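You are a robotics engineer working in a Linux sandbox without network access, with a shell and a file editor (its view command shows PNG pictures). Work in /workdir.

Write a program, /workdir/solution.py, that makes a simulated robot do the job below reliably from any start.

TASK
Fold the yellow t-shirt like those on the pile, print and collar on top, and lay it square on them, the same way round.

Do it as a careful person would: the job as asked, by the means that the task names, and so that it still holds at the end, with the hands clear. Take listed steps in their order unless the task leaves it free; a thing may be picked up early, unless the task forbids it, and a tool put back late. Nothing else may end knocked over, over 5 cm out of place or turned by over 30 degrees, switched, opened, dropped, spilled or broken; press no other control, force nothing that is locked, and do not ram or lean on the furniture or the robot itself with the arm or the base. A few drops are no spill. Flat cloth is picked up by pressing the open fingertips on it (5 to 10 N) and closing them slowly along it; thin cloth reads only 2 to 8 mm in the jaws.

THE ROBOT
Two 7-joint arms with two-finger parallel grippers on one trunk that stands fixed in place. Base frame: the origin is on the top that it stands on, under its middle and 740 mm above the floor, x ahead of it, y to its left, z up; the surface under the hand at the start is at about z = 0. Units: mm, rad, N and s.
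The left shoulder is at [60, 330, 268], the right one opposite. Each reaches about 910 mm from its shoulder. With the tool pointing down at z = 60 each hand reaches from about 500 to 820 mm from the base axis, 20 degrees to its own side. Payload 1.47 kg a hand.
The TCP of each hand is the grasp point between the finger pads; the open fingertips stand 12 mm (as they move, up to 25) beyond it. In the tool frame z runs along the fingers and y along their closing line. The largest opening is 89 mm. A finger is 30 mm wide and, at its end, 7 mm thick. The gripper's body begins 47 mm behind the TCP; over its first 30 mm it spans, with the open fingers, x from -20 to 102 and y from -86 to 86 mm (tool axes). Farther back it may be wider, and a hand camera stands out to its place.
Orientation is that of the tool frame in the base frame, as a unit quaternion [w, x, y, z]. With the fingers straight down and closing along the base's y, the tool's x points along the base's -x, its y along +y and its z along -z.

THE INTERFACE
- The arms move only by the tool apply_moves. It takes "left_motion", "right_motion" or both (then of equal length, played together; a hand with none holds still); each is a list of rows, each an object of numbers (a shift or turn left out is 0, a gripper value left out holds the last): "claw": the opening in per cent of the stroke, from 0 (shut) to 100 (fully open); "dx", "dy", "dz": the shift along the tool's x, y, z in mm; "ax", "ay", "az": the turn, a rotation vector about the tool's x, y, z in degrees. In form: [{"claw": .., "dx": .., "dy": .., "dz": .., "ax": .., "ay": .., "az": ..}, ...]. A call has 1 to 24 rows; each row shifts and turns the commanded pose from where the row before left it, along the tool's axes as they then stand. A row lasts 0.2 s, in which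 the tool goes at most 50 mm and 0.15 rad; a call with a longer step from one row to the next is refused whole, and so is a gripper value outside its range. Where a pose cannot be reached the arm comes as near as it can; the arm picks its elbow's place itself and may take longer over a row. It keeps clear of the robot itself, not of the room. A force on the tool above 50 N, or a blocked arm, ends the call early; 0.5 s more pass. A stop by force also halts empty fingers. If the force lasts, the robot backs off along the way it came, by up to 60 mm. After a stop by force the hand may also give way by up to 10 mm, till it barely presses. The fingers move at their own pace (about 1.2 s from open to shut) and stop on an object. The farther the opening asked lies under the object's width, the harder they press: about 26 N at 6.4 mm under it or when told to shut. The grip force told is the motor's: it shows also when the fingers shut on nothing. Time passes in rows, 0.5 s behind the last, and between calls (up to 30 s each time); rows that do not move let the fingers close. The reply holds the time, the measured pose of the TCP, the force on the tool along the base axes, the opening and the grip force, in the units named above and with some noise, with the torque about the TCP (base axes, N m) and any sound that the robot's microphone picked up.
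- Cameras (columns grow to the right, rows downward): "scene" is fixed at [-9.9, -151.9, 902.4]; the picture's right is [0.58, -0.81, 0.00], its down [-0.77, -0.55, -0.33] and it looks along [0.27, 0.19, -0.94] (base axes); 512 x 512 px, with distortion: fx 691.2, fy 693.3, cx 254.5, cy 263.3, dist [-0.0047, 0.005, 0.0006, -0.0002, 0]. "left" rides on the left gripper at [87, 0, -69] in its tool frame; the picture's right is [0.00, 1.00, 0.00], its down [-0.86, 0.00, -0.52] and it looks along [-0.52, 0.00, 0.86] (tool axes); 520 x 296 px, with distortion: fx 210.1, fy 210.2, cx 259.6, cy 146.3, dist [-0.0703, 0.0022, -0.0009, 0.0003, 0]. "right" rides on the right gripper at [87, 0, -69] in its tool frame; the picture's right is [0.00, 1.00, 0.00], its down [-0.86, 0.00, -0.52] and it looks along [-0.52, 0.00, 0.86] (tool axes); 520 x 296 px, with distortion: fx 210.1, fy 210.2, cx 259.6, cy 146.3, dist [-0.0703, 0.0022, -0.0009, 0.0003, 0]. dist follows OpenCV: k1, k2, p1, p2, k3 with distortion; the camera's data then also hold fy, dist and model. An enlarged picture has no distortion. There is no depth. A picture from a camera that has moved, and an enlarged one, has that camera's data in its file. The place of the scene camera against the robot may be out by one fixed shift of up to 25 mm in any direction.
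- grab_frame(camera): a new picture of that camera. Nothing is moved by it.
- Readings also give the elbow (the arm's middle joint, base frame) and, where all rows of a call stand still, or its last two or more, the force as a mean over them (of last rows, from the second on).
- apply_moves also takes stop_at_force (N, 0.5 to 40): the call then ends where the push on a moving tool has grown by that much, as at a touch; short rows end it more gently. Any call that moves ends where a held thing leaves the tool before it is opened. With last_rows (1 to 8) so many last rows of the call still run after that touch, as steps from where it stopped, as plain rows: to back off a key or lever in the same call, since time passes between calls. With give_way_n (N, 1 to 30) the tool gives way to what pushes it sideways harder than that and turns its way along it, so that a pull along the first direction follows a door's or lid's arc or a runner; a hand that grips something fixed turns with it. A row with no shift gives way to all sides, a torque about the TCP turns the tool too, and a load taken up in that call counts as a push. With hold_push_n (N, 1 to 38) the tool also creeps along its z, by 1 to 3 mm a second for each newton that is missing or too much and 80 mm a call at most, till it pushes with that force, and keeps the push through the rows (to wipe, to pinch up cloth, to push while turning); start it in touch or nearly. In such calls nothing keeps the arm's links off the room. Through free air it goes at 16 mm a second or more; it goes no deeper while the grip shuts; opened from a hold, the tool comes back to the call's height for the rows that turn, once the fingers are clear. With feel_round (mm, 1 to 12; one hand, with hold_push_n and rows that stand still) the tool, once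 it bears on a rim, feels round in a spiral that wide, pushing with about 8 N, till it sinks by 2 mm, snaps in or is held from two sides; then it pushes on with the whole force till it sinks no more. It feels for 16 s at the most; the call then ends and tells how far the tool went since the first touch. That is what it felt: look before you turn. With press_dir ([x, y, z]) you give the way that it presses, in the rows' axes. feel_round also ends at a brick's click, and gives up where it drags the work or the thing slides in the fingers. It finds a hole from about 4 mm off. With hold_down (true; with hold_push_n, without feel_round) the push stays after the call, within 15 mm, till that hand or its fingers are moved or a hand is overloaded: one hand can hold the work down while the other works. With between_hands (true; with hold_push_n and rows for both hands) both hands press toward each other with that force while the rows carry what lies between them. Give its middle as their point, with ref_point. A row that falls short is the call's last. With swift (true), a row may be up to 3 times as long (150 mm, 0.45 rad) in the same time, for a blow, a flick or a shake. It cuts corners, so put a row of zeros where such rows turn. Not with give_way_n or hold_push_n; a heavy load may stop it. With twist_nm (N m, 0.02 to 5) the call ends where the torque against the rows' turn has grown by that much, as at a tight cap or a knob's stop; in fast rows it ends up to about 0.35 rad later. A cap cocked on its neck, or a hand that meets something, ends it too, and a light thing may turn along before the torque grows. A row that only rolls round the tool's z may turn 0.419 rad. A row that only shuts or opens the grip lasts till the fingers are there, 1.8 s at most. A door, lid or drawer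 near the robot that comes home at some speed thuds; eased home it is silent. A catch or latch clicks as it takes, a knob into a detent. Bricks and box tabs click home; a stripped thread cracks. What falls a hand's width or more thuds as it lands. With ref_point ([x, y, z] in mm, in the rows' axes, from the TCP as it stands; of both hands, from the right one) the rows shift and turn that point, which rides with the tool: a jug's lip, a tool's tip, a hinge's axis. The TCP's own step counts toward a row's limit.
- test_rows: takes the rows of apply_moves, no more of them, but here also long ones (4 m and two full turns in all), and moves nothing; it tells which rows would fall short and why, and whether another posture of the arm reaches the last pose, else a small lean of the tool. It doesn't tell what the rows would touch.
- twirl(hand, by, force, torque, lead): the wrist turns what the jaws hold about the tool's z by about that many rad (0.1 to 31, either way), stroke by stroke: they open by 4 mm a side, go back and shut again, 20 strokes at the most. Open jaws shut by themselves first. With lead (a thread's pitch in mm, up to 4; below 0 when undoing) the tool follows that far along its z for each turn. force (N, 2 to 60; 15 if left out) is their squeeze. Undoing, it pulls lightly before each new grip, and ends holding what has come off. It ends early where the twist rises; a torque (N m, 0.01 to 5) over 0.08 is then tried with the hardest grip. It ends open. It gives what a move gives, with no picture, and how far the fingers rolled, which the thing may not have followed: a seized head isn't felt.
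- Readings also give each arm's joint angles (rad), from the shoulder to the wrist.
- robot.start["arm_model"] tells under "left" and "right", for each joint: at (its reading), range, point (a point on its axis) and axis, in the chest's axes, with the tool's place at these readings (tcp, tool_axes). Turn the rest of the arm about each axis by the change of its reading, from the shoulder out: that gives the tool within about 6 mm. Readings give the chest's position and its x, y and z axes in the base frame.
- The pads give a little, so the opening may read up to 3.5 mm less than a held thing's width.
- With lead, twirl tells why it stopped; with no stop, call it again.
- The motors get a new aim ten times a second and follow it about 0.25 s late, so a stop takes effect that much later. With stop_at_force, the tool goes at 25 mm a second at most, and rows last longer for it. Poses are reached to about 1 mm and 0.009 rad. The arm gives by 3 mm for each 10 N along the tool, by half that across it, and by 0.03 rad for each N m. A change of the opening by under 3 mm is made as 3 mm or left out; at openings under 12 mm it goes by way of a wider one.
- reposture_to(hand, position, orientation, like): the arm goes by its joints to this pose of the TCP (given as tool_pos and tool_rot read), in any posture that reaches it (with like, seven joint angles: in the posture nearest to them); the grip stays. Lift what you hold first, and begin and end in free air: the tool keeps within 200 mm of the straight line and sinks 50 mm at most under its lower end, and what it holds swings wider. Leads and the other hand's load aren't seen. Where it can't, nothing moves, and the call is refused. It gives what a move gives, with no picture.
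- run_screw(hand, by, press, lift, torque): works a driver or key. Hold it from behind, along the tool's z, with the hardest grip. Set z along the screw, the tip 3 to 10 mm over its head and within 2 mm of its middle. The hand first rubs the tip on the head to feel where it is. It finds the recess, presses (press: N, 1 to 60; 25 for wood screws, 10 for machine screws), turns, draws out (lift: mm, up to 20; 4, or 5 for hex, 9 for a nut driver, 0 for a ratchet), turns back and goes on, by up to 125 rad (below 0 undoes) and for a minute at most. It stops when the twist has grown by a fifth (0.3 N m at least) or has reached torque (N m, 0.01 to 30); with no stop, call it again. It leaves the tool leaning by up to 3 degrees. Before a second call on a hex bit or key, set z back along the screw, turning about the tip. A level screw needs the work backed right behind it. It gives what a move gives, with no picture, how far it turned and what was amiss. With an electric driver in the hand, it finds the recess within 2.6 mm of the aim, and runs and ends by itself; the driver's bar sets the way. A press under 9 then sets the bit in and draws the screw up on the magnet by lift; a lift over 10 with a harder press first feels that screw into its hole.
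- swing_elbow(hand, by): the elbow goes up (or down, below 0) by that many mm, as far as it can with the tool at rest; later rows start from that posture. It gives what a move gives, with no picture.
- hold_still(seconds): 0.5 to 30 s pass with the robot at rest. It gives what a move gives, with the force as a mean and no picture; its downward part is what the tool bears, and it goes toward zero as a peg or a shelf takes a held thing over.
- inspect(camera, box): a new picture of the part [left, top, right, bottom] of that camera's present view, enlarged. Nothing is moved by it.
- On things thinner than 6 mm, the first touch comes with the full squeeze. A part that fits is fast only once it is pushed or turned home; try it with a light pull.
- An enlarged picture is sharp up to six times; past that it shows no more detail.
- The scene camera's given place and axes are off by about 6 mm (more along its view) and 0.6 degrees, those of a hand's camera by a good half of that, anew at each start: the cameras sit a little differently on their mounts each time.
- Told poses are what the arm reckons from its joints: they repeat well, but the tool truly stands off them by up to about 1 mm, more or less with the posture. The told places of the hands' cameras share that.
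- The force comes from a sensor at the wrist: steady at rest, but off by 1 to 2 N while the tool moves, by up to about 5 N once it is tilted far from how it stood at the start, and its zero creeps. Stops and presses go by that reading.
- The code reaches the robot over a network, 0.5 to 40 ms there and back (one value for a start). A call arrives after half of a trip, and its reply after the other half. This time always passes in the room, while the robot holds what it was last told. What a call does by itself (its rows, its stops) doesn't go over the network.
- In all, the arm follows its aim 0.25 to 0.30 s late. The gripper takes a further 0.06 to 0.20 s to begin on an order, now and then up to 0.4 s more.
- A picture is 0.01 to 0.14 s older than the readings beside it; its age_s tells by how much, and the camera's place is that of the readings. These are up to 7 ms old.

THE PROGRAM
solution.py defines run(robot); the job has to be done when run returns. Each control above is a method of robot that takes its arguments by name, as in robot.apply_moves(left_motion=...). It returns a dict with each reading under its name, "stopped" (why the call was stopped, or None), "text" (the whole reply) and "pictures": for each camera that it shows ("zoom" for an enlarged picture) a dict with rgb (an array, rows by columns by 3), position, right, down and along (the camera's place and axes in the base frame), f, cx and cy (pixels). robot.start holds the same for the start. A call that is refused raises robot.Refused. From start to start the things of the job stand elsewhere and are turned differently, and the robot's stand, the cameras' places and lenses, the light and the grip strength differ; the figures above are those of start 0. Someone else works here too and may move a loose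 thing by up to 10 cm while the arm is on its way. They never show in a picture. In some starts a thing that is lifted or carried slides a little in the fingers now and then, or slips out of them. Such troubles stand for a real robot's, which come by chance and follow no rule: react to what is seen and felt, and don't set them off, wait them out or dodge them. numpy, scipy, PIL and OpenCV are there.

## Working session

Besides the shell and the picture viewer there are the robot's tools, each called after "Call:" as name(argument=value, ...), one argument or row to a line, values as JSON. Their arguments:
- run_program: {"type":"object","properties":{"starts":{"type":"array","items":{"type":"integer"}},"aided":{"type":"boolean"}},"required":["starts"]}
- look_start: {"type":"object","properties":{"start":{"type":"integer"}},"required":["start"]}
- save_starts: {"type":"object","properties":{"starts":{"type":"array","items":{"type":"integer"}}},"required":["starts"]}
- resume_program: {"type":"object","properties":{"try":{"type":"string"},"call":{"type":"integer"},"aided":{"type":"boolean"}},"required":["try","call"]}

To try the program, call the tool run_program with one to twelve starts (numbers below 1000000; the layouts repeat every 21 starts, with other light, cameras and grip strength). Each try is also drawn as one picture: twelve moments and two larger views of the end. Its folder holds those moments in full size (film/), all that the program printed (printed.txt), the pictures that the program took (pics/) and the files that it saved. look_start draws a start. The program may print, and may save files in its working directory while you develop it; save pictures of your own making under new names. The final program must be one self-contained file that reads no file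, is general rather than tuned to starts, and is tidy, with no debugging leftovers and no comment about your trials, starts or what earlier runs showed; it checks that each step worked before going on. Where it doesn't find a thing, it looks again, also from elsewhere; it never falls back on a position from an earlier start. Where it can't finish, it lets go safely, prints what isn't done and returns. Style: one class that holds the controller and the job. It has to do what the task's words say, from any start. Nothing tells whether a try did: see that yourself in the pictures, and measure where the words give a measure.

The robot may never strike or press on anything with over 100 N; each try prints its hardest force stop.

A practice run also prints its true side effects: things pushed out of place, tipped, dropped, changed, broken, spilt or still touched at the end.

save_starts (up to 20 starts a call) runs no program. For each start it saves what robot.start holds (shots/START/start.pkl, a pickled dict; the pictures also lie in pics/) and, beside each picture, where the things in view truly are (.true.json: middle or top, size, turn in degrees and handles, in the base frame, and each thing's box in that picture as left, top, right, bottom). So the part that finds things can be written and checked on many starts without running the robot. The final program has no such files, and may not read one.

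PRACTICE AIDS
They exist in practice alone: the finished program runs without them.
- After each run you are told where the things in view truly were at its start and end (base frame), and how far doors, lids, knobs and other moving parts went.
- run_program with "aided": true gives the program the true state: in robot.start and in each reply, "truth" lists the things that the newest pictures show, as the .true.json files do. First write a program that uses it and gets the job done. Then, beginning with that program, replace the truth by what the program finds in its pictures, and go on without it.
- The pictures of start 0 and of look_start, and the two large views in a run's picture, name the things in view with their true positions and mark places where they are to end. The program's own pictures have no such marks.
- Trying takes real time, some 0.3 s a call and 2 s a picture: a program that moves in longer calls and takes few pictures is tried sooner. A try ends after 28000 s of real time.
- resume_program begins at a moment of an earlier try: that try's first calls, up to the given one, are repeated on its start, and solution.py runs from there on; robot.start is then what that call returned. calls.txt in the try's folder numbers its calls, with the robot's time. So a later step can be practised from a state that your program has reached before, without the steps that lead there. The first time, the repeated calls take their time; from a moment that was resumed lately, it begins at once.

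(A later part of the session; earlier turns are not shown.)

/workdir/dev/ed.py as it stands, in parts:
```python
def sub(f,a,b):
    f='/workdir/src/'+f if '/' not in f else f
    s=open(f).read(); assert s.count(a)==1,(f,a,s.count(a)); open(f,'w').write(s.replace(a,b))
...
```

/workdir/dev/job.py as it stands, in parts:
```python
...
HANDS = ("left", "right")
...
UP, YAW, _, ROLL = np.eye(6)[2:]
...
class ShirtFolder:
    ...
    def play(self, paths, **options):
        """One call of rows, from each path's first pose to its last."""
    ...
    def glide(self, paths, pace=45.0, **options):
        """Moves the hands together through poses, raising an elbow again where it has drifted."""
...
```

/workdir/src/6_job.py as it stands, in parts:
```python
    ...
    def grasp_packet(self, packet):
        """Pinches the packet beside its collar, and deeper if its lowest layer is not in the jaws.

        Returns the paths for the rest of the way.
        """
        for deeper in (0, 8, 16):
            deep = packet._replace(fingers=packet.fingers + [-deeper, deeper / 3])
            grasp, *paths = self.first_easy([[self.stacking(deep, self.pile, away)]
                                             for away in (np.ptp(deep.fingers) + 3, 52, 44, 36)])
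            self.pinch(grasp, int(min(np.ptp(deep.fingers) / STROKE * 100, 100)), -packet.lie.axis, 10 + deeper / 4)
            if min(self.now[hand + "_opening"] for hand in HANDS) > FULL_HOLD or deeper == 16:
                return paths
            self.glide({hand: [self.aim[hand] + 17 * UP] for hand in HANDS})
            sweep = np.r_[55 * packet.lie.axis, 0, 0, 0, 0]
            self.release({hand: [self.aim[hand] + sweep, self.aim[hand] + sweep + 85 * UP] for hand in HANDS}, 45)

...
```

```bash
cd /workdir; sed -n 1,423p src/6_job.py
```

```text
    # ------------------------------------------------------------ room on the table

    def pile_side(self, pile=None):
        return 1 if (pile or self.pile).centre[1] > 0 else -1

    def room(self, pile):
        """How far the free part of the table reaches toward the pile's side."""
        return np.min(self.pile_side(pile) * pile_corners(pile)[:, 1]) - 50

    def middle_line(self):
        return min(360.0, self.far - 185)

    def trail_line(self):
        return min(390.0, self.far - 160)

    def room_needed(self):
        return np.interp(self.middle_line(), [275, 350], [170, 135])

    @staticmethod
    def room_wished(pile):
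        """If the pile's collar points away, the farther hand takes the farther corner, which should then lie nearer."""
        return SHIRT_LENGTH / 2 + 48 * (abs(pile.collar) < 60)

    def work_centre(self, pile=None):
        """The middle of the place where the shirt is folded."""
        pile = pile or self.pile
        end = min(self.room(pile), self.room_wished(pile))
        return np.array([self.middle_line(), self.pile_side(pile) * (end - SHIRT_LENGTH / 2)])

    def wide_centre(self, reach):
        """The y about which the shirt may reach that far to either side."""
        return self.pile_side() * min(self.room(self.pile) - reach, 0)

    # ------------------------------------------------------------------- spreading

    def trails(self):
        """The two courses on which one hand draws the hanging shirt out across the table."""
        side = self.pile_side()
        inner = min(self.room(self.pile) - 20, 320)
        outer = max(inner - 640, -430, side * self.ends[side < 0] + 130)
        line = np.array([[self.trail_line(), side * y] for y in np.linspace(inner, outer, 4)])
        return [list(zip(places, (540, 360, 180, 25))) for places in (line, line[::-1])]

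    def trail(self, cloth, tip):
        """Lifts the shirt by one corner and draws it out, so that its lowest corner trails."""
        place, jaws = self.nip(cloth, tip)
        choices = []
        for hand in sorted(HANDS, key=lambda hand: length(SHOULDER[hand][:2] - place)):
            for course in sorted(self.trails(), key=lambda course: -SIDE[hand] * course[0][0][1]):
                course = [(place, 130), ((place + course[0][0]) / 2, 400), *course]
                points = [{hand: Way(above(*point), bias=0.4)} for point in course]
                choices.append([self.approach({hand: (place, jaws)}), points, self.leaving(points[-1])])
        grasp, draw, retreat = self.best_plan(choices, self.pile)
        self.pinch(grasp, 50)
        self.glide(draw)
        end = self.aim[next(iter(draw))][:2]
        self.release(retreat)
        self.spot = end + 230 * direction(next(iter(draw.values()))[-3, :2] - end)
        return end

    def stretch(self, most):
        """Draws the hands apart until the cloth between them is taut. Returns how far each went."""
        before = {hand: self.aim[hand].copy() for hand in HANDS}
        outward = direction((before["left"] - before["right"]) * [1, 1, 0, 0, 0, 0])
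        self.glide({hand: [before[hand] + SIDE[hand] * most * outward] for hand in HANDS}, 10, stop_at_force=2.5)
        return length((self.aim["left"] - self.aim["right"])[:2]) / 2 - length((before["left"] - before["right"])[:2]) / 2

    def spread(self, cloth, tips, outward=False):
        """Lifts the shirt by two corners, pulls it taut and lays it down. Returns where each corner was let go.

        They lay it coming back, or going outward, which takes a deep table.
        """
        nips = [self.nip(cloth, tip) for tip in tips]
        centre, span = (nips[0][0] + nips[1][0]) / 2, length(nips[0][0] - nips[1][0])
        outer = min(self.far - 65, 520.0)
        start, end = (outer - 270, outer) if outward else (outer, max(outer - 295, 200.0))
        y, wide = self.wide_centre(245), max(span, 480.0)
        choices = []
        for spots in (dict(zip(HANDS, nips)), dict(zip(HANDS, nips[::-1]))):
            line = 90 + wrap(heading(spots["left"][0] - spots["right"][0]) - 90)
            jaws = [spots[hand][1] - line for hand in HANDS]
            lift, *lay = [self.pair(np.array([x, y]), z, 90, width, jaws, 0.02, bias=0.4) for x, z, width in (
                (350, 380, span - 10), (350, 380, wide), (start, 350, wide), (start, 300, wide),
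                (0.4 * start + 0.6 * end, 140, wide), (end, 22, wide))]
            if abs(line - 90) < 112:
                choices.append([self.approach(spots), [self.pair(centre, 120, line, span - 10, jaws), lift],
                                lay, self.leaving(lay[-1], (10 * np.sign(end - start), 0))])
        grasp, lift, lay, retreat = self.best_plan(choices, self.pile)
        self.pinch(grasp)
        self.glide(lift)
        self.stretch(max(490 - span, 30) / 2)
        slack = (wide - (self.aim["left"][1] - self.aim["right"][1])) / 2 + 3
        shifts = {hand: (0, -SIDE[hand] * slack) for hand in HANDS}
        self.glide(self.shifted(lay, shifts), 38)
        held = [self.aim[hand][:2] for hand in sorted(HANDS, key=lambda hand: length(grasp[hand][-1, :2] - nips[0][0]))]
        self.release(self.shifted(retreat, shifts))
        self.spot = np.array([(start + end) / 2, y])
        return held

    def laying(self, cloth, hem):
        """The ways to lift the shirt by its hem and lay it print down across the table."""
        lie = self.hem_lie(hem)
        asides = np.array([-1, 1]) * (length(hem[1] - hem[0]) / 2 - 24 - self.deeper())
        alongs = np.clip(-self.top_edge(Lie(lie.origin, -lie.axis), cloth, -asides), -15, 25) + 8 + self.deeper()
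        places = [placed(lie, *pick) for pick in zip(alongs, asides)]
        centre, span = np.mean(places, axis=0), length(places[1] - places[0]) - 2
        goal = Lie(self.work_centre(), np.array([0.0, self.pile_side()]))
        flip, choices = 180 * self.faces_up(cloth, hem), []
        for order in (1, -1):
            line = 90 + wrap(heading(order * across(lie.axis)) - 90)
            last = 90 + wrap(heading(order * across(goal.axis)) + flip - 90, 359)
            if abs(line - 90) > 115 or abs(line - last) > 130:
                continue
            spots = {hand: (place, line + 90) for hand, place in zip(HANDS, places[::-order])}
            crest = np.clip(centre + 170 * lie.axis, [330, -200], [420, 200])
            lift = [self.pair(centre + 45 * lie.axis, 120, line, span, firm=0.3),
                    self.pair((centre + 45 * lie.axis + crest) / 2, 330, line, span, firm=0.3)]
            turn = self.wheel((crest, placed(goal, SHIRT_LENGTH / 2 + 30, 0)), 455, (line, last), span)
            lay = [self.pair(placed(goal, SHIRT_LENGTH / 2 - back, 0), z, last, span, firm=0.3)
                   for back, z in ((-30, 425), (-10, 390), (175, 225), (305, 90), (370, 35))]
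            lay.append(self.pair(placed(goal, 18 - SHIRT_LENGTH / 2, 0), 19, last, span, firm=0.5,
                                 lean=0.3 * goal.axis, bias=3.0))
            choices.append([self.approach(spots), lift + turn[:1], turn[1:], lay, self.leaving(lay[-1], -40 * goal.axis, 0)])
        return choices

    def lay_out(self, cloth, hem):
        """Lays the shirt out by its hem. Returns False if the arms cannot turn it as needed."""
        try:
            grasp, lift, turn, lay, retreat = self.best_plan(self.laying(cloth, hem), self.pile)
        except Mishap:
            return False
        self.pinch(grasp, 40, self.hem_lie(hem).axis)
        self.glide(lift, 40)
        self.glide(turn, 30)
        self.settle(1.5)
        self.glide(lay, 34)
        self.release(retreat, 35)
        self.spot = self.work_centre()
        return True

    @staticmethod
    def next_tips(cloth, held):
        """The corner that trailed when the shirt was last laid down, and the held end that is farther from it."""
        normal = across(held[0] - held[1])
        free = cloth.outline[(cloth.outline @ normal * np.sign((cloth.points.mean(0) - held[0]) @ normal)).argmax()]
        end = max(held, key=lambda place: length(place - free))
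        distances = length(cloth.outline - end)
        near = cloth.outline[distances < distances.min() + 70]
        return [free, near[(near @ direction(end - cloth.points.mean(0))).argmax()]]

    def sleeve_tips(self, cloth, hem):
        """The tips of both sleeves, of a shirt whose hem lies free."""
        points = local(self.hem_lie(hem), cloth.outline)
        return [cloth.outline[(points @ [0.4, 0.92 * side]).argmax()] for side in (-1, 1)]

    def faces_up(self, cloth, hem):
        """Whether the shirt's front is up, also if its shoulders are flopped over.

        Unless the last move tells: a short shirt shows its print at the fold if it lies front down,
        and hides it if it lies front up.
        """
        lie, shown = self.hem_lie(hem), len(cloth.printed) * CELL ** 2
        top = self.top_edge(lie, cloth, [0])[0]
        if self.laid_up is not None and shown < 3000:
            return self.laid_up
        if shown > 40:
            return local(lie, cloth.printed)[:, 0].min() < top - 35
        return top < 0.713 * SHIRT_LENGTH

    def by_hem(self, cloth, hem, moves):
        """Lays the shirt out by its free hem, or else smooths it by the sleeves. Returns the move, if it made one."""
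        whole = local(self.hem_lie(hem), cloth.points)[:, 0].max() > 0.96 * SHIRT_LENGTH
        taut = length(hem[0] - hem[1]) > 0.86 * SHIRT_WIDTH
        repeated = moves[-1 - whole:] == ["lay"] * (1 + whole)
        if taut and not repeated and self.lay_out(cloth, hem):
            return "lay"
        if moves.count("sleeves") > 1:
            return None
        front_up = self.faces_up(cloth, hem)
        right, left = self.spread(cloth, self.sleeve_tips(cloth, hem))
        self.laid_up = front_up == (right[1] > left[1])
        return "sleeves"

    def flatten(self):
        """Works on the shirt until it lies spread and print down. Returns the cloth and its lie.

        Trailing brings two far corners out. Spread by these, then by the next two, the shirt shows its hem.
        """
        moves, held = [], []
        while self.now["t"] < PATIENCE:
            cloth = self.make_room()
            trailed = set(moves) <= {"trail"}
            hem = None if moves and trailed else self.find_hem(cloth)
            lie = hem and self.spread_lie(cloth, hem)
            if lie and self.lies_ready(lie) and not self.faces_up(cloth, hem):
                return cloth, lie
            ends, move = self.far_ends(cloth), None
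            try:
                if hem:
                    move = self.by_hem(cloth, hem, moves)
                elif moves[-1:] == ["ends"]:
                    move, held = "corners", self.spread(cloth, self.next_tips(cloth, held))
                elif trailed and length(ends[0] - ends[1]) > 475 - 35 * min(len(moves), 4):
                    move, held = "ends", self.spread(cloth, ends, outward=self.far > 545)
                if move is None:
                    origin = held[0] if moves and trailed else cloth.points.mean(0)
                    held = [self.trail(cloth, cloth.outline[length(cloth.outline - origin).argmax()])]
                    move, moves = "trail", moves if trailed else []
                moves.append(move)
            except Mishap as mishap:
                self.note(mishap)
                if not isinstance(mishap, Miss) or self.misses > 3:
                    self.recover()
                    moves = ["mishap"]
        raise Mishap("the shirt would not lie flat")

    def lies_ready(self, lie):
        middle = placed(lie, SHIRT_LENGTH / 2, 0)
        return lie.axis[1] * self.pile_side() > 0.96 and (abs(middle - self.work_centre()) < [35, 60]).all()

    def note(self, *words):
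        pass

    # --------------------------------------------------------------------- folding

    def crease_seen(self, hand, lie, side, along):
        """How far off the middle the crease lies beside a hand that holds a flap, or None."""
        yellow, _, table = self.colours([self.picture(hand)], 8.0)
        edge = self.cells[ndimage.binary_opening(yellow) & ndimage.binary_dilation(table, iterations=3)]
        points = local(lie, edge) * [1, side]
        points = points[(abs(points[:, 0] - along) < 35) & (points[:, 1] > 55) & (points[:, 1] < 150)]
        return np.median(points[:, 1]) + 2 if len(points) > 15 else None

    def turning(self, starts, ways, inward, top=22.0, tilt=0.0):
        """The stages that pinch a flap at starts {hand: place} and turn it over by ways {hand: distance}."""
        jaws = heading(inward)
        arc = [{hand: Way(above(start + share * ways[hand] * inward, rise * ways[hand] + z), jaws, 0.5,
                          -lean * inward, 3.0) for hand, start in starts.items()}
               for share, rise, z, lean in ((0.15, 0.26, 5, 0.1), (0.5, 0.42, 12, 0.2), (0.87, 0.2, top - 4, 0.3),
                                            (1, 0, top, 0.3))]
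        spots = {hand: (start, jaws) for hand, start in starts.items()}
        return [self.approach(spots, 0.0, tilt * inward), arc, self.leaving(arc[-1], 45 * inward, 0)]

    def flap(self, cloth, lie, side):
        """Where a hand is to pinch each part of one side that is not yet turned over, and its crease."""
        points = local(lie, self.in_reach(cloth.points)) * [1, side]
        corner = [0, (self.edges(lie, cloth, 30, 60) * side).max()]
        sleeve = points[points[:, 0] > 220]
        sleeve = sleeve[(sleeve @ [0.4, 0.92]).argmax()]
        return {hand: (self.nip(cloth, placed(lie, along, side * aside), 34)[0], self.pile.width / 2 + wider)
                for hand, (along, aside), wider in zip(HANDS[::-self.pile_side()], (corner, sleeve), (-4, 1))
                if aside > self.pile.width / 2 + 40}

    def fold_side(self, flap, lie, side):
        """Turns one side over onto the back, and draws it on until its crease lies right."""
        inward = -side * across(lie.axis)
        starts = {hand: place - 6 * inward for hand, (place, _) in flap.items()}
        picks = {hand: local(lie, start + 17 * inward) * [1, side] for hand, start in starts.items()}
        ways = {hand: max(2 * (picks[hand][1] - crease) - SIDE_BEND - 20, 35) + 17 for hand, (_, crease) in flap.items()}
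        grasp, turn, retreat = self.best_plan([self.turning(starts, ways, inward)], self.pile)
        self.pinch(grasp, 40, inward)
        self.glide(turn, 25)
        shifts = {}
        for hand, (_, crease) in flap.items():
            seen = self.crease_seen(hand, lie, side, np.clip(picks[hand][0] + 20, 50, 350))
            shifts[hand] = inward * (20 if seen is None else np.clip(2 * (seen - crease), -10, 60))
            self.note("crease", hand, picks[hand], seen, crease)
        self.glide(self.shifted({hand: path[-1:] for hand, path in turn.items()}, shifts), 15)
        self.release(self.shifted(retreat, shifts), 35)

    def tuck(self, lie, along, side, tip, z):
        """Takes the tip of a sleeve that sticks out of the strip at height z, or on the table, and lays it farther in."""
        jaws, choices = heading(lie.axis), []
        for hand in sorted(HANDS, key=lambda hand: length(SHOULDER[hand][:2] - placed(lie, along, 0))):
            arc = [{hand: Way(above(placed(lie, along, side * (tip - way)), height), jaws, 0.5)}
                   for way, height in ((12, 40), (50, 55), (85, 36))]
            spot = placed(lie, along, side * (tip - 5 if z else max(tip - 13, self.pile.width / 2 + 16)))
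            choices.append([self.approach({hand: (spot, jaws)}, z), arc, self.leaving(arc[-1], rise=25)])
        grasp, arc, retreat = self.best_plan(choices, self.pile)
        if z:
            self.hover(grasp, 60)
            self.glide(grasp, 30)
            self.set_claws(grasp, 0)
            self.holding = set(grasp)
        else:
            self.pinch(grasp)
        with suppress(Mishap):
            self.glide(arc, 20)
        self.release(retreat, 35)

    def strip_lie(self, cloth, lie):
        """The middle line of the strip, and its edges row by row."""
        for _ in range(2):
            sides = np.array([self.edges(lie, cloth, row - 5, row + 5) for row in ROWS])
            first, second = (np.median(half.mean(1)) for half in np.array_split(sides, 2))
            start, end = (placed(lie, half.mean(), aside) for half, aside in zip(np.array_split(ROWS, 2), (first, second)))
            lie = Lie(start, direction(end - start))
            lie = Lie(placed(lie, np.percentile(local(lie, cloth.points)[:, 0], 1) - 4, 0), lie.axis)
        return lie, np.array([self.edges(lie, cloth, row - 5, row + 5) for row in ROWS]) * [-1, 1]

    def fold_sides(self, cloth, lie):
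        """Folds the spread shirt into a strip as wide as the pile. Returns the cloth and its lie."""
        first = 1 if across(lie.axis)[0] > 0 else -1
        for side in (first, -first):
            for _ in range(3):
                flap = self.flap(cloth, lie, side)
                if not flap:
                    break
                with suppress(Miss):
                    self.fold_side(flap, lie, side)
                cloth = self.see_shirt()
        return self.tidy(cloth, lie)

    def tidy(self, cloth, lie):
        """Turns in what sticks out of the strip, and checks its shape."""
        before = np.inf
        for attempt in range(4):
            lie, halves = self.strip_lie(cloth, lie)
            self.note("strip", *halves[::3].T.round())
            beyond = np.minimum(halves - ndimage.grey_opening(halves, (9, 1)), halves - self.pile.width / 2)
            beyond[ROWS > SHIRT_LENGTH - 60] -= 8
            row, column = np.unravel_index(beyond.argmax(), halves.shape)
            if beyond.max() < 8 or ROWS[row] < SHIRT_LENGTH / 2 or attempt == 3:
                break
            unmoved, before = abs(beyond.max() - before) < 4, beyond.max()
            with suppress(Miss):
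                self.tuck(lie, ROWS[row], 2 * column - 1, halves[row, column], 0.0 if unmoved else 11.0)
            cloth = self.see_shirt()
        widths = np.percentile(halves.sum(1), [25, 90]) - self.pile.width
        total = local(lie, cloth.points)[:, 0].max()
        self.note("strip widths", widths, "length", total, "neck", self.neck(cloth, lie))
        if widths[0] < -24 or widths[1] > 24 or abs(total - SHIRT_LENGTH) > 25 or abs(self.neck(cloth, lie)) > 20:
            raise Mishap("the sides did not fold evenly")
        return cloth, lie

    def neck(self, cloth, lie):
        """How far aside the middle between the collar's two corners lies."""
        points = local(lie, cloth.points)
        corners = []
        for side in (-1, 1):
            heights = points @ [1, 0.15 * side] - 100 * (side * points[:, 1] < 10)
            corners.append(points[heights > heights.max() - 4, 1].mean())
        return np.mean(corners)

    def halve(self, cloth, lie):
        """Turns the shoulders over onto the hem."""
        neck = self.neck(cloth, lie)
        low, high = self.edges(lie, cloth, SHIRT_LENGTH - 70, SHIRT_LENGTH - 45)
        groups = []
        for half in (np.clip(min(high - neck, neck - low) - 12, 70, 75), 66, 60):
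            asides = neck + np.array([-half, half])
            alongs = self.top_edge(lie, cloth, asides) - 12 - self.deeper()
            starts = [placed(lie, *pick) for pick in zip(alongs, asides)]
            ways = 2 * alongs - alongs.mean() - 24
            groups.append([self.turning(dict(zip(HANDS, starts[::order])), dict(zip(HANDS, ways[::order])),
                                        -lie.axis, 24, 0.2) for order in (1, -1)])
        self.note("halve", alongs, neck, low, high)
        grasp, turn, retreat = self.first_easy(groups)
        self.pinch(grasp, 46, -lie.axis, 5.0)
        self.glide(turn, 28)
        self.release(retreat, 35)
        self.spot = placed(lie, SHIRT_LENGTH / 4, 0)

    def packet_in(self, cloth, strip, lie):
        """The halved shirt, with its middle line from the fold toward the collar; checks its shape.

        To pick it up, one finger stands just beyond its open end, and the other well inside the hidden hem.
        """
        for _ in range(2):
            start, end = np.percentile(local(lie, cloth.points)[:, 0], [0.5, 99.9])
            if abs(end - start - self.pile.length) > 40:
                raise Mishap("the halved shirt has the wrong length")
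            lie = Lie(placed(lie, start, 0), lie.axis)
            rows = np.arange(20, end - start - 40, 10)
            sides = np.array([self.edges(lie, cloth, row - 5, row + 5) for row in rows])
            slope, middle = np.polyfit(rows - rows.mean(), sides.mean(1), 1)
            asides = middle + np.arange(-65, 66, 10)
            tilt, fold = np.polyfit(asides - middle, -self.top_edge(Lie(lie.origin, -lie.axis), cloth, -asides), 1)
            axis = unit(heading(lie.axis) + np.degrees(slope - tilt) / 2)
            lie = Lie(placed(lie, rows.mean(), middle) - (rows.mean() - fold) * axis, axis)
        size = np.array([end - start, np.percentile(np.diff(sides), 80)]) - [self.pile.length, self.pile.width]
        if len(cloth.printed) * CELL ** 2 < 3000:
            raise Mishap("the print is not on top")
        mark, (narrow, wide) = local(lie, cloth.printed).mean(0), np.sqrt(np.linalg.eigvalsh(np.cov(cloth.printed.T)))
        self.note("packet", size, "crooked", np.degrees(slope + tilt), "print", mark, "round", narrow / wide)
        if abs(mark[1]) > 20 or narrow < 0.75 * wide or not ((size > [-16, -16]) & (size < [28, 26])).all():
            raise Mishap("the halved shirt is not neat")
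        total = local(lie, cloth.points)[:, 0].max()
        low, high = self.edges(lie, cloth, total - 65, total - 40)
        asides = (low + high) / 2 + np.array([-1, 1]) * min((high - low) / 2 - 21, 67)
        edge = self.top_edge(lie, cloth, np.r_[asides, asides + [-10, 10]]).max()
        inner = np.clip(self.top_edge(lie, strip, asides).min() - 36, edge - 57, edge - 47.5)
        self.note("picks", inner, edge, asides, total)
        return Packet(lie, asides, np.array([inner, edge + 9.5]), total, mark[0])

    def stacking(self, packet, pile, away=60.0):
        """The stages that lift the packet by its open end, lay it on a pile and draw the fingers that far away."""
        lie, asides, fingers, total, _ = packet
        last = 90 + wrap(pile.collar, 180)
        order = 1 if abs(wrap(last - pile.collar - 90)) < 90 else -1
        line = 90 + wrap(heading(order * across(lie.axis)) - 90)
        line = line if abs(line - last) < 180 else line - 360 * np.sign(line - last)
        spots = {hand: (placed(lie, fingers.mean(), aside), line + 90) for hand, aside in zip(HANDS, asides[::-order])}
        hang, span = fingers[0] + 1.5, np.ptp(asides) + 2
        centre = placed(lie, hang, asides.mean())
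        target = Lie(placed(pile_lie(pile), 4 - total / 2, asides.mean()), unit(pile.collar))
        over, high = placed(target, -15, 0), pile.top + hang + 60
        peel = [self.pair(centre - 13 * lie.axis, 90, line, span, firm=0.2)]
        lift = self.wheel((centre - 63 * lie.axis, np.array([max(over[0], 280), over[1]])), high, (line, last), span)
        lift += [self.pair(over, high, last, span, firm=0.3)] * int(over[0] < 280)
        lay = [self.pair(placed(target, share * hang, 0), pile.top + rise * hang + 25, last, span,
                         firm=max(0.2, share / 2), lean=-lean * target.axis, bias=2)
               for share, rise, lean in ((-0.08, 0.88, 0), (0.3, 0.68, 0.1), (0.7, 0.36, 0.3), (1, 0, 0.5))]
        retreat = self.leaving(lay[-1], away * target.axis, 0)
        return [self.approach(spots, 0.0, -0.38 * lie.axis), peel, lift, lay, retreat]

    @staticmethod
    def afloat(poses, inward):
        """Poses raised by as much as the open finger on the cloth's side reaches below the middle of the fingertips."""
        axes = tool_frame(poses)[1]
        sinking = -20 * axes[..., 2, 1] * np.sign(axes[..., :2, 1] @ inward)
        return poses + np.multiply.outer(15 * abs(axes[..., 2, 0]) + np.maximum(sinking, 0), UP)
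```

```bash
cd /workdir; sed -n 470,700p src/6_job.py
```

```text
    def take_away(self, places, z, courses):
        """Pinches the shirt at the first of some places that gives a hold, and sets it down elsewhere."""
        for place in places:
            hands = sorted(HANDS, key=lambda hand: length(SHOULDER[hand][:2] - (place + courses[0][0][0]) / 2))
            choices = [[self.approach({hand: (place, jaws)}, z)] for hand in hands for jaws in (90, 0)]
            with suppress(Mishap):
                self.pinch(self.best_plan(choices, None)[0], 50)
                self.set_down(courses)
                break
        self.recover()
        self.stacked = False

    # ------------------------------------------------------------ sliding the pile

    @staticmethod
    def slid(pile, cells):
        """The pile when it is moved by whole steps along its length and its width."""
        steps = PUSH_STEP * np.asarray(cells)
        return pile._replace(centre=pile.centre + steps @ [unit(pile.collar), unit(pile.collar + 90)])

    def pushes(self, pile, cloth=None, limit=BEARABLE):
        """The ways to push squarely on a side of the pile, each with its strain at the steps from here where it works."""
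        cells = np.array(list(product(range(-26, 27), repeat=2)))
        x, y = self.slid(pile, cells).centre.T
        moved = self.slid(pile, cells[:, None])
        gaps = (pile_distance(moved, COLUMNS[:, :2]) - COLUMNS[:, 2]).min(-1)
        free = (gaps >= min(gaps[len(cells) // 2] - 1, 10)) & (x > 170) & (x <= max(self.far - 115, pile.centre[0]))
        free &= (y > self.ends[0] + 150) & (y < self.ends[1] - 150)
        if cloth:
            gaps = pile_distance(moved, cloth.outline[::4]).min(-1)
            free &= gaps >= min(gaps[len(cells) // 2] - 1, 25)
        cells, ways = cells[free], []
        for kind in sorted(set(product(HANDS, range(4), STANCES)) - self.barred):
            hand, face, (back, lean, aside, cost) = kind
            step, yaw = unit(90 * face).round().astype(int), pile.collar + 90 * face
            touch = placed(Lie(pile.centre, unit(yaw)), -(pile.length, pile.width)[face % 2] / 2 - 9, aside)
            pose = np.array([*touch, 15 * np.sin(np.radians(lean)) - 9, yaw + 180 * back, lean * (2 * back - 1), 0])
            strain = 0.0
            for start, rise in ((cells - step, 120), (cells - step, 0), (cells, 0)):
                poses = pose + rise * UP + np.pad(self.slid(pile, start).centre - pile.centre, ((0, 0), (0, 4)))
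                moved = None if back else self.slid(pile, cells[:, None])
                strain = np.maximum(strain, self.lone_strain(hand, self.outward(hand, poses), moved))
            works = dict(zip(map(tuple, cells[strain < limit].tolist()), strain[strain < limit].tolist()))
            ways.append(Push(hand, pose, step, cost, works, kind))
        return ways

    @staticmethod
    def outward(hand, poses):
        """The same poses, with their yaws counted from the way in which the arm reaches out."""
        reach = heading(poses[..., :2] - SHOULDER[hand][:2])
        return poses + np.multiply.outer(reach + wrap(poses[..., 3] - reach) - poses[..., 3], YAW)

    @staticmethod
    def routes(pushes, starts, sense):
        """The places that pushes lead to (sense 1) or come from (-1), each with its cost and the first push."""
        found, queue = {}, sorted((cost, cell, ()) for cell, cost in starts.items())
        while queue:
            cost, cell, first = heappop(queue)
            if cell in found:
                continue
            found[cell] = cost, first
            for index, push in enumerate(pushes):
                (along, aside), count, there, strain = (sense * push.step).tolist(), 0, cell, 0.0
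                while there in push.works:
                    strain = max(strain, push.works[there])
                    if there not in found:
                        price = 1 + push.cost + count / 25 + 8 * strain ** 2
                        heappush(queue, (cost + price, there, first or (index, count)))
                    there, count = (there[0] + along, there[1] + aside), count + 1
        return found

    def shove(self, push, count):
        """Pushes the pile by its lowest shirt with both open fingers, and sees where it went."""
        forward = np.r_[(self.slid(self.pile, push.step).centre - self.pile.centre) / PUSH_STEP, 0, 0, 0, 0]
        hand, touch = push.hand, self.outward(push.hand, push.pose)
        self.home = self.pile.centre if self.home is None else self.home
        try:
            self.hover({hand: [touch - 25 * forward + 120 * UP]}, 100)
            self.glide({hand: [touch - 22 * forward]}, 30)
        except Mishap:
            self.barred.add(push.kind)
            self.glide({hand: [self.aim[hand] + max(110 - self.aim[hand][2], 0) * UP]})
            return
        with suppress(Mishap):
            self.glide({hand: [touch + count * PUSH_STEP * forward]}, 18, stop_at_force=25)
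        end = self.aim[hand]
        for _ in range(2):
            with suppress(Mishap):
                self.glide({hand: [end - 18 * forward, end - 25 * forward + 130 * UP]}, 30)
                break
        self.pile = self.pile._replace(centre=self.pile.centre + (end - touch)[:2])
        self.check_pile()

    def homing(self, cell):
        """The cost of leaving the pile at a place."""
        home = self.pile.centre if self.home is None else self.home
        return (length(self.slid(self.pile, cell).centre - home) / 20) ** 2

    def hardship(self, pile, packet):
        """How strained both arms are in bringing a packet onto a pile; without one, the packet still to be folded."""
        if packet is None:
            lie = Lie(self.work_centre(pile), np.array([0, -self.pile_side(pile)]))
            packet = Packet(lie, np.array([-67, 67]), pile.length + np.array([-43, 14]), pile.length + 10)
        stages = self.stacking(packet, pile)
        whole = self.plan(stages, pile)
        if whole.strain > UTMOST:
            return np.inf
        grasp = self.plan(stages[:2], pile)
        return max(whole.strain * (whole.strain > grasp.strain + 0.05), (whole.cost - grasp.cost) / 90)

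    def slide_pile(self, cloth, packet=None, worst=EASY, limit=BEARABLE):
        """Makes one push toward a place for the pile that is beside the work and within reach of both hands.

        Returns False if there is no such place from which it can also be pushed back.
        """
        pushes = self.pushes(self.pile, cloth, limit)
        there = self.routes(pushes, {(0, 0): 0.0}, 1)
        homes = {cell: self.homing(cell) for cell in product(range(-26, 27), repeat=2) if self.homing(cell) < 3}
        back = self.routes(self.pushes(laden(self.pile), None, limit), homes, -1)
        options, tried = [], {}
        for cell in there.keys() & back.keys() - {(0, 0)}:
            moved = self.slid(self.pile, cell)
            off = length(moved.centre - [min(360.0, self.far - 135), 350 * self.pile_side(moved)])
            if self.room(moved) >= self.room_needed() + 10 and off < 200:
                cramped = max(self.room_wished(moved) - self.room(moved), 0)
                options.append((there[cell][0] + back[cell][0] + off / 100 + cramped / 80, cell))
        for _, cell in sorted(options):
            if all(length(np.subtract(cell, other)) > 1.5 for other in tried):
                tried[cell] = self.hardship(self.slid(self.pile, cell), packet)
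                if tried[cell] < EASY:
                    break
        if min(tried.values(), default=np.inf) >= worst:
            return False
        index, count = there[min(tried, key=tried.get)][1]
        self.shove(pushes[index], count)
        return True

    def make_room(self):
        """Slides the pile off the work place if it stands there. Returns the cloth as it then lies."""
        for attempt in range(7):
            cloth = self.see_shirt()
            if self.room(self.pile) >= self.room_needed() - 10:
                return cloth
            if not self.slide_pile(cloth, limit=BEARABLE if attempt else FAIR):
                aside = np.sign(self.pile.centre[1] - self.spot[1])
                goal = np.array([self.middle_line(), self.pile.centre[1] + 330 * aside])
                self.take_away([self.spot], 0.0, [[(goal, 520), (goal, 70)]])
        raise Mishap("there is no room to fold")

    def bring_pile(self, cloth, packet):
        """Sees where the pile is, and slides it nearer if both hands cannot reach it."""
        self.check_pile()
        for _ in range(5):
            hardship = self.hardship(self.pile, packet)
            if hardship < FAIR or not self.slide_pile(cloth, packet, hardship - 0.15):
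                return

    def return_pile(self):
        """Slides the pile back to where it stood."""
        for _ in range(6):
            if self.home is None or self.homing((0, 0)) < 1:
                return
            pushes = self.pushes(self.pile)
            there = self.routes(pushes, {(0, 0): 0.0}, 1)
            first = there[min(there, key=lambda cell: there[cell][0] + 2 * self.homing(cell))][1]
            if not first:
                break
            self.shove(pushes[first[0]], first[1])
        if length(self.home - self.pile.centre) > 42:
            raise Mishap("the pile is not back in its place")

    # --------------------------------------------------------------------- the job

    def fold_and_stack(self):
        """One go at the whole job. Raises Mishap unless the shirt ends square on the pile."""
        if self.stacked:
            places = [placed(pile_lie(self.pile), along, 0) for along in (40, -50, 0)]
            self.take_away(places, self.pile.top + 12, self.trails())
        strip, lie = self.fold_sides(*self.flatten())
        for _ in range(4):
            with suppress(Miss):
                self.halve(self.see_closely(placed(lie, SHIRT_LENGTH - 40, 0)), lie)
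                break
        for _ in range(3):
            cloth = self.see_closely(placed(lie, SHIRT_LENGTH / 5, 0))
            packet = self.packet_in(cloth, strip, Lie(lie.origin, -lie.axis))
            self.bring_pile(cloth, packet)
            with suppress(Miss):
                self.stack(packet)
                break
        if not (self.stacked and self.lies_square(packet)):
            raise Mishap("the shirt does not lie square on the pile")

    def run(self):
        undone = []
        for _ in range(ROUNDS):
            try:
                if self.pile is None:
                    self.find_pile()
                self.fold_and_stack()
                undone = []
                break
            except Mishap as mishap:
                undone = [mishap]
                self.note("MISHAP", mishap)
                with suppress(Mishap):
                    self.recover()
            if self.now["t"] > LAST_ROUND:
                break
        for step in (self.return_pile, self.rest):
            try:
                step()
            except Mishap as mishap:
                undone.append(mishap)
        print("Not done: " + "; ".join(map(str, undone)) if undone else "The shirt lies folded on the pile.")


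def run(robot):
    ShirtFolder(robot).run()
```

```bash
cd /workdir; python - <<'E'
import sys; sys.path.insert(0,'dev')
from ed import *
sub('6_job.py',"            self.glide({hand: [self.aim[hand] + 17 * UP] for hand in HANDS})\n","            self.play({hand: self.aim[hand] + np.outer([0, 17], UP) for hand in HANDS})\n")
E
bash dev/build.sh; (THICK=4 timeout 200 python dev/emu.py -6 1 | tail -8); cat src/5_see.py
```

```text
== 1 [l>[325 407]] room:33/0.42 fold:5/0.12 fold:5/0.03 halve:15/0.09 bring:28/0.21 stack:46/0.19 [l>[204 -78]] return 22s
    # ---------------------------------------------------------------------- seeing

    @staticmethod
    def project(picture, points):
        offset = points - np.array(picture["position"])
        depth = np.maximum(offset @ picture["along"], 1.0)
        x, y = offset @ picture["right"] / depth, offset @ picture["down"] / depth
        if "dist" in picture:
            square = np.minimum(x * x + y * y, 3.0)
            gain = 1 + picture["dist"][0] * square + picture["dist"][1] * square ** 2
            x, y = x * gain, y * gain
        return np.stack([picture["cx"] + picture["f"] * x, picture["cy"] + picture.get("fy", picture["f"]) * y], -1)

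    def colours(self, view, z):
        """Masks on the table's grid, for things at height z: yellow cloth, blue print, table.

        Of the pictures in a view, a later one counts wherever it shows the place.
        """
        flat = np.zeros(GRID + (3,), np.float32)
        for picture in view:
            pixels = self.project(picture, np.dstack([self.cells, np.full(GRID, z)])).astype(np.float32)
            shown = ((pixels > 1) & (pixels < np.array(picture["rgb"].shape[1::-1]) - 2)).all(-1)
            flat[shown] = cv2.remap(cv2.GaussianBlur(picture["rgb"], (0, 0), 0.7), pixels, None, cv2.INTER_LINEAR)[shown]
        red, green, blue = np.moveaxis(flat, -1, 0)
        yellow = (green > 1.6 * blue) & (red > 0.9 * green) & (red < 1.7 * green) & (red > 40)
        printed = (blue > 1.25 * green) & (red > 0.72 * green) & (blue > 45)
        table = (green > 1.22 * red) & (blue > 1.1 * red) & (blue < 1.35 * green) & (green > 35)
        x, y = np.moveaxis(self.cells, -1, 0)
        inside = (x < self.far + 20) & (y > self.ends[0] - 20) & (y < self.ends[1] + 20)
        return yellow & inside, ndimage.binary_opening(printed & inside), table

    @staticmethod
    def blobs(mask, least):
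        """The connected parts of a mask with at least that area, the largest first."""
        labels, _ = ndimage.label(mask)
        areas = np.bincount(labels.ravel())[1:] * CELL ** 2
        return [labels == index + 1 for index in np.argsort(-areas) if areas[index] >= least]

    @staticmethod
    def solid(yellow, printed):
        mask = ndimage.binary_closing(yellow | printed, iterations=2)
        return ndimage.binary_opening(ndimage.binary_fill_holes(mask), iterations=1)

    def picture(self, hand, box=None):
        """A picture from a hand's camera, or a part of it enlarged, with the camera's calibrated place."""
        if box is None:
            picture = self.robot.grab_frame(camera=hand)["pictures"][hand]
        else:
            picture = self.robot.inspect(camera=hand, box=box)["pictures"]["zoom"]
        axes = np.array([picture["right"], picture["down"], picture["along"]])
        shift, turn = self.mounts.get(hand, np.zeros((2, 3))) @ axes
        right, down, along = Rotation.from_rotvec(turn).apply(axes)
        return dict(picture, position=picture["position"] + shift, right=right, down=down, along=along)

    def snap(self, hand, target):
        """A view from a hand's camera: its whole picture, and the part round a target enlarged."""
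        wide = self.picture(hand)
        size = np.array(wide["rgb"].shape[1::-1])
        corner = np.clip(self.project(wide, target) - 0.3 * size, 0, 0.4 * size)
        return [wide, self.picture(hand, np.r_[corner, corner + 0.6 * size].astype(int).tolist())]

    def viewpoint(self, hand, eye, yaw=0.0, pitch=-12.0):
        """The cost and the pose with which a hand's camera stands at a place, turned about as asked."""
        poses = np.array([[0, 0, 0, turn, pitch - more, 0] for turn in YAWS for more in (0, 6, 12)], float)
        poses[:, :3] = eye - tool_frame(poses)[1] @ EYE
        costs = 10 * self.lone_strain(hand, poses, self.pile, 15.0)
        costs += abs(poses[:, 3] - yaw) / 30 + (pitch - poses[:, 4]) / 12
        return costs.min(), poses[costs.argmin()]

    def look(self, target, ahead, height):
        """Brings a hand's camera over a target, or somewhat ahead of it. Returns the hand and its view."""
        choices = {hand: self.viewpoint(hand, above(target + [ahead, 0, 0], height)) for hand in HANDS}
        hand = min(HANDS, key=lambda hand: choices[hand][0] - 3 * (hand in self.mounts) - SIDE[hand] * target[1] / 300)
        self.hover({hand: [choices[hand][1]]}, 100)
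        return hand, self.snap(hand, target)

    def calibrate(self, hand, mark):
        """Finds how a camera sits on its hand from several sights of a print. Returns the print's height, or None."""
        self.mounts.pop(hand, None)
        outward = heading(mark[:2] - SHOULDER[hand][:2])
        spreads = np.array([2.0, 3.0, 3.0, 4.0, 0.005, 0.005, 0.005])
        rows, sides = [np.eye(9)[2:] / spreads[:, None]], [np.eye(7)[0] * PILE_HEIGHT / spreads]
        for aside, z, yaw, pitch in SIGHTS:
            eye = above(mark[:2] + aside * SIDE[hand] * unit(outward + 90), z)
            cost, pose = self.viewpoint(hand, eye, outward / 2 + yaw, pitch)
            if cost > 9:
                continue
            with suppress(Mishap):
                self.hover({hand: [pose]}, 100)
            view = self.snap(hand, mark)
            seen = self.print_centre(view, mark[2], mark[:2])
            if seen is not None and length(seen - mark[:2]) < 50:
                axes = np.array([view[0]["right"], view[0]["down"], view[0]["along"]])
                ray = above(seen, mark[2]) - view[0]["position"]
                square = np.eye(3) - np.outer(ray, ray) / (ray @ ray)
                rows.append(square @ np.hstack([np.eye(3), -axes.T, np.cross(ray, axes).T]))
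                sides.append(square @ view[0]["position"])
        fit, misfit = np.linalg.lstsq(np.vstack(rows), np.concatenate(sides), rcond=None)[:2]
        self.note("calibrated", hand, len(rows) - 1, fit[:6], np.degrees(fit[6:]) * 10, misfit)
        if len(rows) < 4 or misfit.sum() > 150:
            return None
        self.mounts[hand] = fit[3:].reshape(2, 3)
        return fit[2]

    def survey(self):
        """Measures the table with both cameras. Returns where prints and yellow things lie."""
        for hand in sorted(HANDS, key=lambda hand: -SIDE[hand] * self.aim[hand][1]):
            self.travel(hand, np.array([450.0, 220.0 * SIDE[hand], 460.0, 0.0, -20.0, 0.0]))
        self.set_claws(HANDS, 0)
        views = [[self.picture(hand)] for hand in HANDS]
        table = np.logical_or(*[self.colours(view, 0.0)[2] for view in views])
        table = self.cells[self.blobs(ndimage.binary_opening(table, iterations=3), 0)[0]]
        self.ends = tuple(np.percentile(table[:, 1], [0.1, 99.9]))
        self.far = np.median([table[abs(table[:, 1] - y) < 20, 0].max() for y in np.arange(-300, 301, 50)])
        prints, things = [], []
        for view in views:
            yellow, printed, _ = self.colours(view, 45.0)
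            prints += [self.cells[blob] for blob in self.blobs(ndimage.binary_closing(printed, iterations=4), 1200)]
            things += [self.cells[blob] for blob in self.blobs(self.solid(yellow, printed), 9000)]
        return [[points.mean(0) for points in sorted(found, key=len, reverse=True)] for found in (prints, things)]

    def print_centre(self, view, z, near):
        """The middle of the round print that lies nearest to a place, also if a part of it is hidden."""
        printed = ndimage.binary_closing(self.colours(view, z)[1], iterations=3)
        centres = []
        for blob in self.blobs(ndimage.binary_fill_holes(printed), 4000):
            middle, circle = self.cells[blob].mean(0), cv2.minEnclosingCircle(self.cells[blob].astype(np.float32))[0]
            centres.append(middle if length(middle - circle) < 2.5 else np.array(circle))
        return min(centres, key=lambda centre: length(centre - near), default=None)

    def fit_pile(self, view, top, mark):
        """The folded shirt whose print has its middle at a mark, or None."""
        mask = self.solid(*self.colours(view, top)[:2]) & (length(self.cells - mark) < 230)
        cores = [self.cells[blob] for blob in self.blobs(ndimage.binary_opening(mask, iterations=8), 20000)]
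        if not cores:
            return None
        core = min(cores, key=lambda points: length(points - mark).min())
        centre, size, angle = cv2.minAreaRect(core.astype(np.float32))
        collar = max(angle + np.arange(0, 360, 90), key=lambda turn: unit(turn) @ (centre - mark))
        lie = Lie(np.array(centre), unit(collar))
        points = local(lie, self.cells[mask])
        points = points[(abs(points) < abs(local(lie, core)).max(0) + 14).all(1)]
        low, high = np.percentile(points, [0.1, 99.9], axis=0)
        if len(points) * CELL ** 2 < 0.82 * np.prod(high - low) or not 150 < min(size) < max(size) < 290:
            return None
        middle = (low + high) / 2
        return Pile(placed(lie, *middle), wrap(collar), *(high - low + CELL), top, local(lie, mark) - middle)

    def measure_pile(self, near, top=None):
        """Looks at the pile from straight above, or returns None. A camera is calibrated at its first sight of it."""
        pile = None
        for _ in range(4):
            hand, view = self.look(above(near, top or PILE_HEIGHT), 0, 470.0)
            mark = self.print_centre(view, top or PILE_HEIGHT, near)
            if mark is None:
                return None
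            if top is None or (hand not in self.mounts and not self.stacked):
                top = self.calibrate(hand, above(mark, top or PILE_HEIGHT)) or top
                continue
            pile = self.fit_pile(view, top, mark)
            if pile is None and self.pile and length(mark - near) < 170:
                return self.pile._replace(centre=mark - placed(pile_lie(self.pile), *self.pile.mark) + self.pile.centre)
            if pile is None or length(pile.centre - near) < 70:
                break
            near = pile.centre
        return pile

    def find_pile(self):
        """Finds the pile and the shirt anywhere on the table."""
        for _ in range(2):
            prints, things = self.survey()
            for near in prints[:3] + things[:3]:
                pile = self.measure_pile(near)
                if pile is not None:
                    self.pile = pile
                    self.spot = next((thing for thing in things if pile_distance(pile, thing) > 60), self.spot)
                    return
        raise Mishap("the pile is not in sight")

    def check_pile(self):
        """Sees where the pile now stands, by the print and the heading of its top shirt."""
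        seen = self.measure_pile(self.pile.centre, self.pile.top)
        if seen is None:
            self.find_pile()
            return
        pile = self.pile._replace(centre=placed(pile_lie(seen), *seen.mark), collar=seen.collar - self.pile.skew + seen.skew)
        self.pile = pile._replace(centre=placed(pile_lie(pile), *np.negative(pile.mark)))

    def cloth_in(self, view, z=5.0):
        """The loose shirt in a view, or None."""
        yellow, printed, _ = self.colours(view, z)
        eye = np.array(view[0]["position"])
        corners = pile_corners(self.pile, 12)
        corners = np.vstack([corners, eye[:2] + (corners - eye[:2]) * (eye[2] - z) / (eye[2] - self.pile.top)])
        hidden = np.zeros(GRID, np.uint8)
        cv2.fillConvexPoly(hidden, cv2.convexHull(((corners - ORIGIN) / CELL)[:, ::-1].astype(np.int32)), 1)
        found = self.blobs(self.solid(yellow, printed) & (hidden == 0), 12000)
        if not found:
            return None
        contours, _ = cv2.findContours(found[0].astype(np.uint8), cv2.RETR_EXTERNAL, cv2.CHAIN_APPROX_NONE)
        outline = ORIGIN + CELL * max(contours, key=len)[:, 0, ::-1]
        return Cloth(self.cells[found[0]], outline, self.cells[printed & found[0]])

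    def see_shirt(self):
        """Looks at the shirt from above, searching for it if need be, and sees that the pile is in its place."""
        for attempt in range(5):
            over = above([self.middle_line(), np.clip(self.spot[1], -520, 520)], 0)
            view = self.look(over, 90, 590.0)[1]
            expected = placed(pile_lie(self.pile), *self.pile.mark)
            mark = self.print_centre(view, self.pile.top, expected)
            if not attempt and mark is not None and 40 < length(mark - expected) < 130:
                self.check_pile()
            cloth = self.cloth_in(view)
            if cloth is None:
                self.find_pile()
                continue
            self.spot = (cloth.outline.min(0) + cloth.outline.max(0)) / 2
            if abs(self.spot[1] - over[1]) < 130 or attempt > 2:
                return cloth
        raise Mishap("the shirt is not in sight")

    def see_closely(self, place):
        """Looks at a folded shirt from right above a place on it."""
        return self.cloth_in(self.look(above(place, 10), 0, 400.0)[1], 10.0) or self.see_shirt()

    # ---------------------------------------------------------------------- shapes

    def in_reach(self, points):
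        """Those of the points that lie on the table and clear of the robot's trunk."""
        return points[(points[:, 0] > NEAREST) & (points[:, 0] < self.far - 6)]

    def nip(self, cloth, tip, reach=36.0):
        """Where to pinch a corner of the cloth, and the closing line across it."""
        points = self.in_reach(cloth.points)
        reach += 1.5 * self.deeper()
        distances = length(points - tip)
        place = points[distances < distances.min() + reach].mean(0)
        inward = points[distances < distances.min() + 2 * reach].mean(0) - place
        return place, heading(inward) + 90

    @staticmethod
    def far_ends(cloth):
        """The two points of the outline that lie farthest apart, the left one first."""
        hull = cv2.convexHull(cloth.outline.astype(np.float32))[:, 0].astype(float)
        distances = length(hull[:, None] - hull)
        return sorted(hull[list(np.unravel_index(distances.argmax(), distances.shape))], key=lambda end: -end[1])

    def find_hem(self, cloth):
        """The hem's right and left corner, seen toward the collar, if the hem lies free."""
        corners = cv2.approxPolyDP(cloth.outline.astype(np.float32), 4.0, True)[:, 0].astype(float)
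        best, least = None, 0.16
        for right, left in product(corners, repeat=2):
            if not 0.6 < length(left - right) / SHIRT_WIDTH < 1.08:
                continue
            lie = self.hem_lie([right, left])
            along, aside = local(lie, cloth.points).T
            low, high = self.edges(lie, cloth, 30, 60)
            if along.min() < -20 or not 0.86 < (high - low) / SHIRT_WIDTH < 1.05:
                continue
            if len(cloth.printed) * CELL ** 2 > 2500 and (abs(local(lie, cloth.printed).mean(0) - [265, 0]) > 70).any():
                continue
            inside = (along > -6) & (abs(aside - (low + high) / 2) < (high - low) / 2 + 4 + 0.15 * along)
            stray = np.sum((along < 150) & ~inside) / 150
            unfilled = [max(1 - np.sum(inside & (along > 0) & (along < depth)) * CELL ** 2 / (depth * (high - low)), 0)
                        for depth in (40, 150)]
            misfit = 3 * stray * CELL ** 2 / (high - low) + 0.5 * unfilled[0] + unfilled[1] + np.mean(along < -3)
            if misfit < least:
                best, least = [placed(lie, 0, low), placed(lie, 0, high)], misfit
        return best

    @staticmethod
    def edges(lie, cloth, start, end):
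        """The right and the left edge of the cloth between two distances from the hem."""
        along, aside = local(lie, cloth.points).T
        band = aside[(along >= start) & (along < end)]
        return np.array([band.min(), band.max()]) if len(band) else np.zeros(2)

    @staticmethod
    def top_edge(lie, cloth, asides):
        along, aside = local(lie, cloth.points).T
        return np.array([along[abs(aside - at) < 3].max(initial=-50) for at in asides])

    @staticmethod
    def hem_lie(hem):
        return Lie(np.mean(hem, axis=0), -across(direction(hem[1] - hem[0])))

    def spread_lie(self, cloth, hem):
        """The middle line of a shirt that lies spread from hem to collar, else None."""
        lie = self.hem_lie(hem)
        sides = np.array([self.edges(lie, cloth, start, start + 20) for start in range(20, 200, 20)])
        slope, offset = np.polyfit(np.arange(30, 200, 20), sides.mean(1), 1)
        guess = offset + slope * 300
        top = self.top_edge(lie, cloth, guess + np.arange(-150, 151, 3))
        lopsided = [np.std(top[at:at + 35] - top[at:at - 35:-1]) for at in range(35, 66)]
        neck = guess + 3 * (np.argmin(lopsided) - 15)
        origin = placed(lie, 0, offset)
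        lie = Lie(origin, direction(placed(lie, SHIRT_LENGTH, (2 * neck + guess) / 3) - origin))
        top = self.top_edge(lie, cloth, [-115, -55, 55, 115]) / SHIRT_LENGTH
        halves = np.array([self.edges(lie, cloth, start, start + 20) for start in range(20, 340, 20)]) * [-1, 1]
        if (top > [0.87, 0.95, 0.95, 0.87]).all() and top.max() < 1.06 and halves.min() > 0.41 * SHIRT_WIDTH:
            return lie
        return None
```

```bash
cd /workdir; cat dev/job.py dev/logged_tail.py > solution.py; python -c "import ast;ast.parse(open('solution.py').read())"; rm -rf tmp/src_052; cp -r src tmp/src_052
```

```text
(no output)
```

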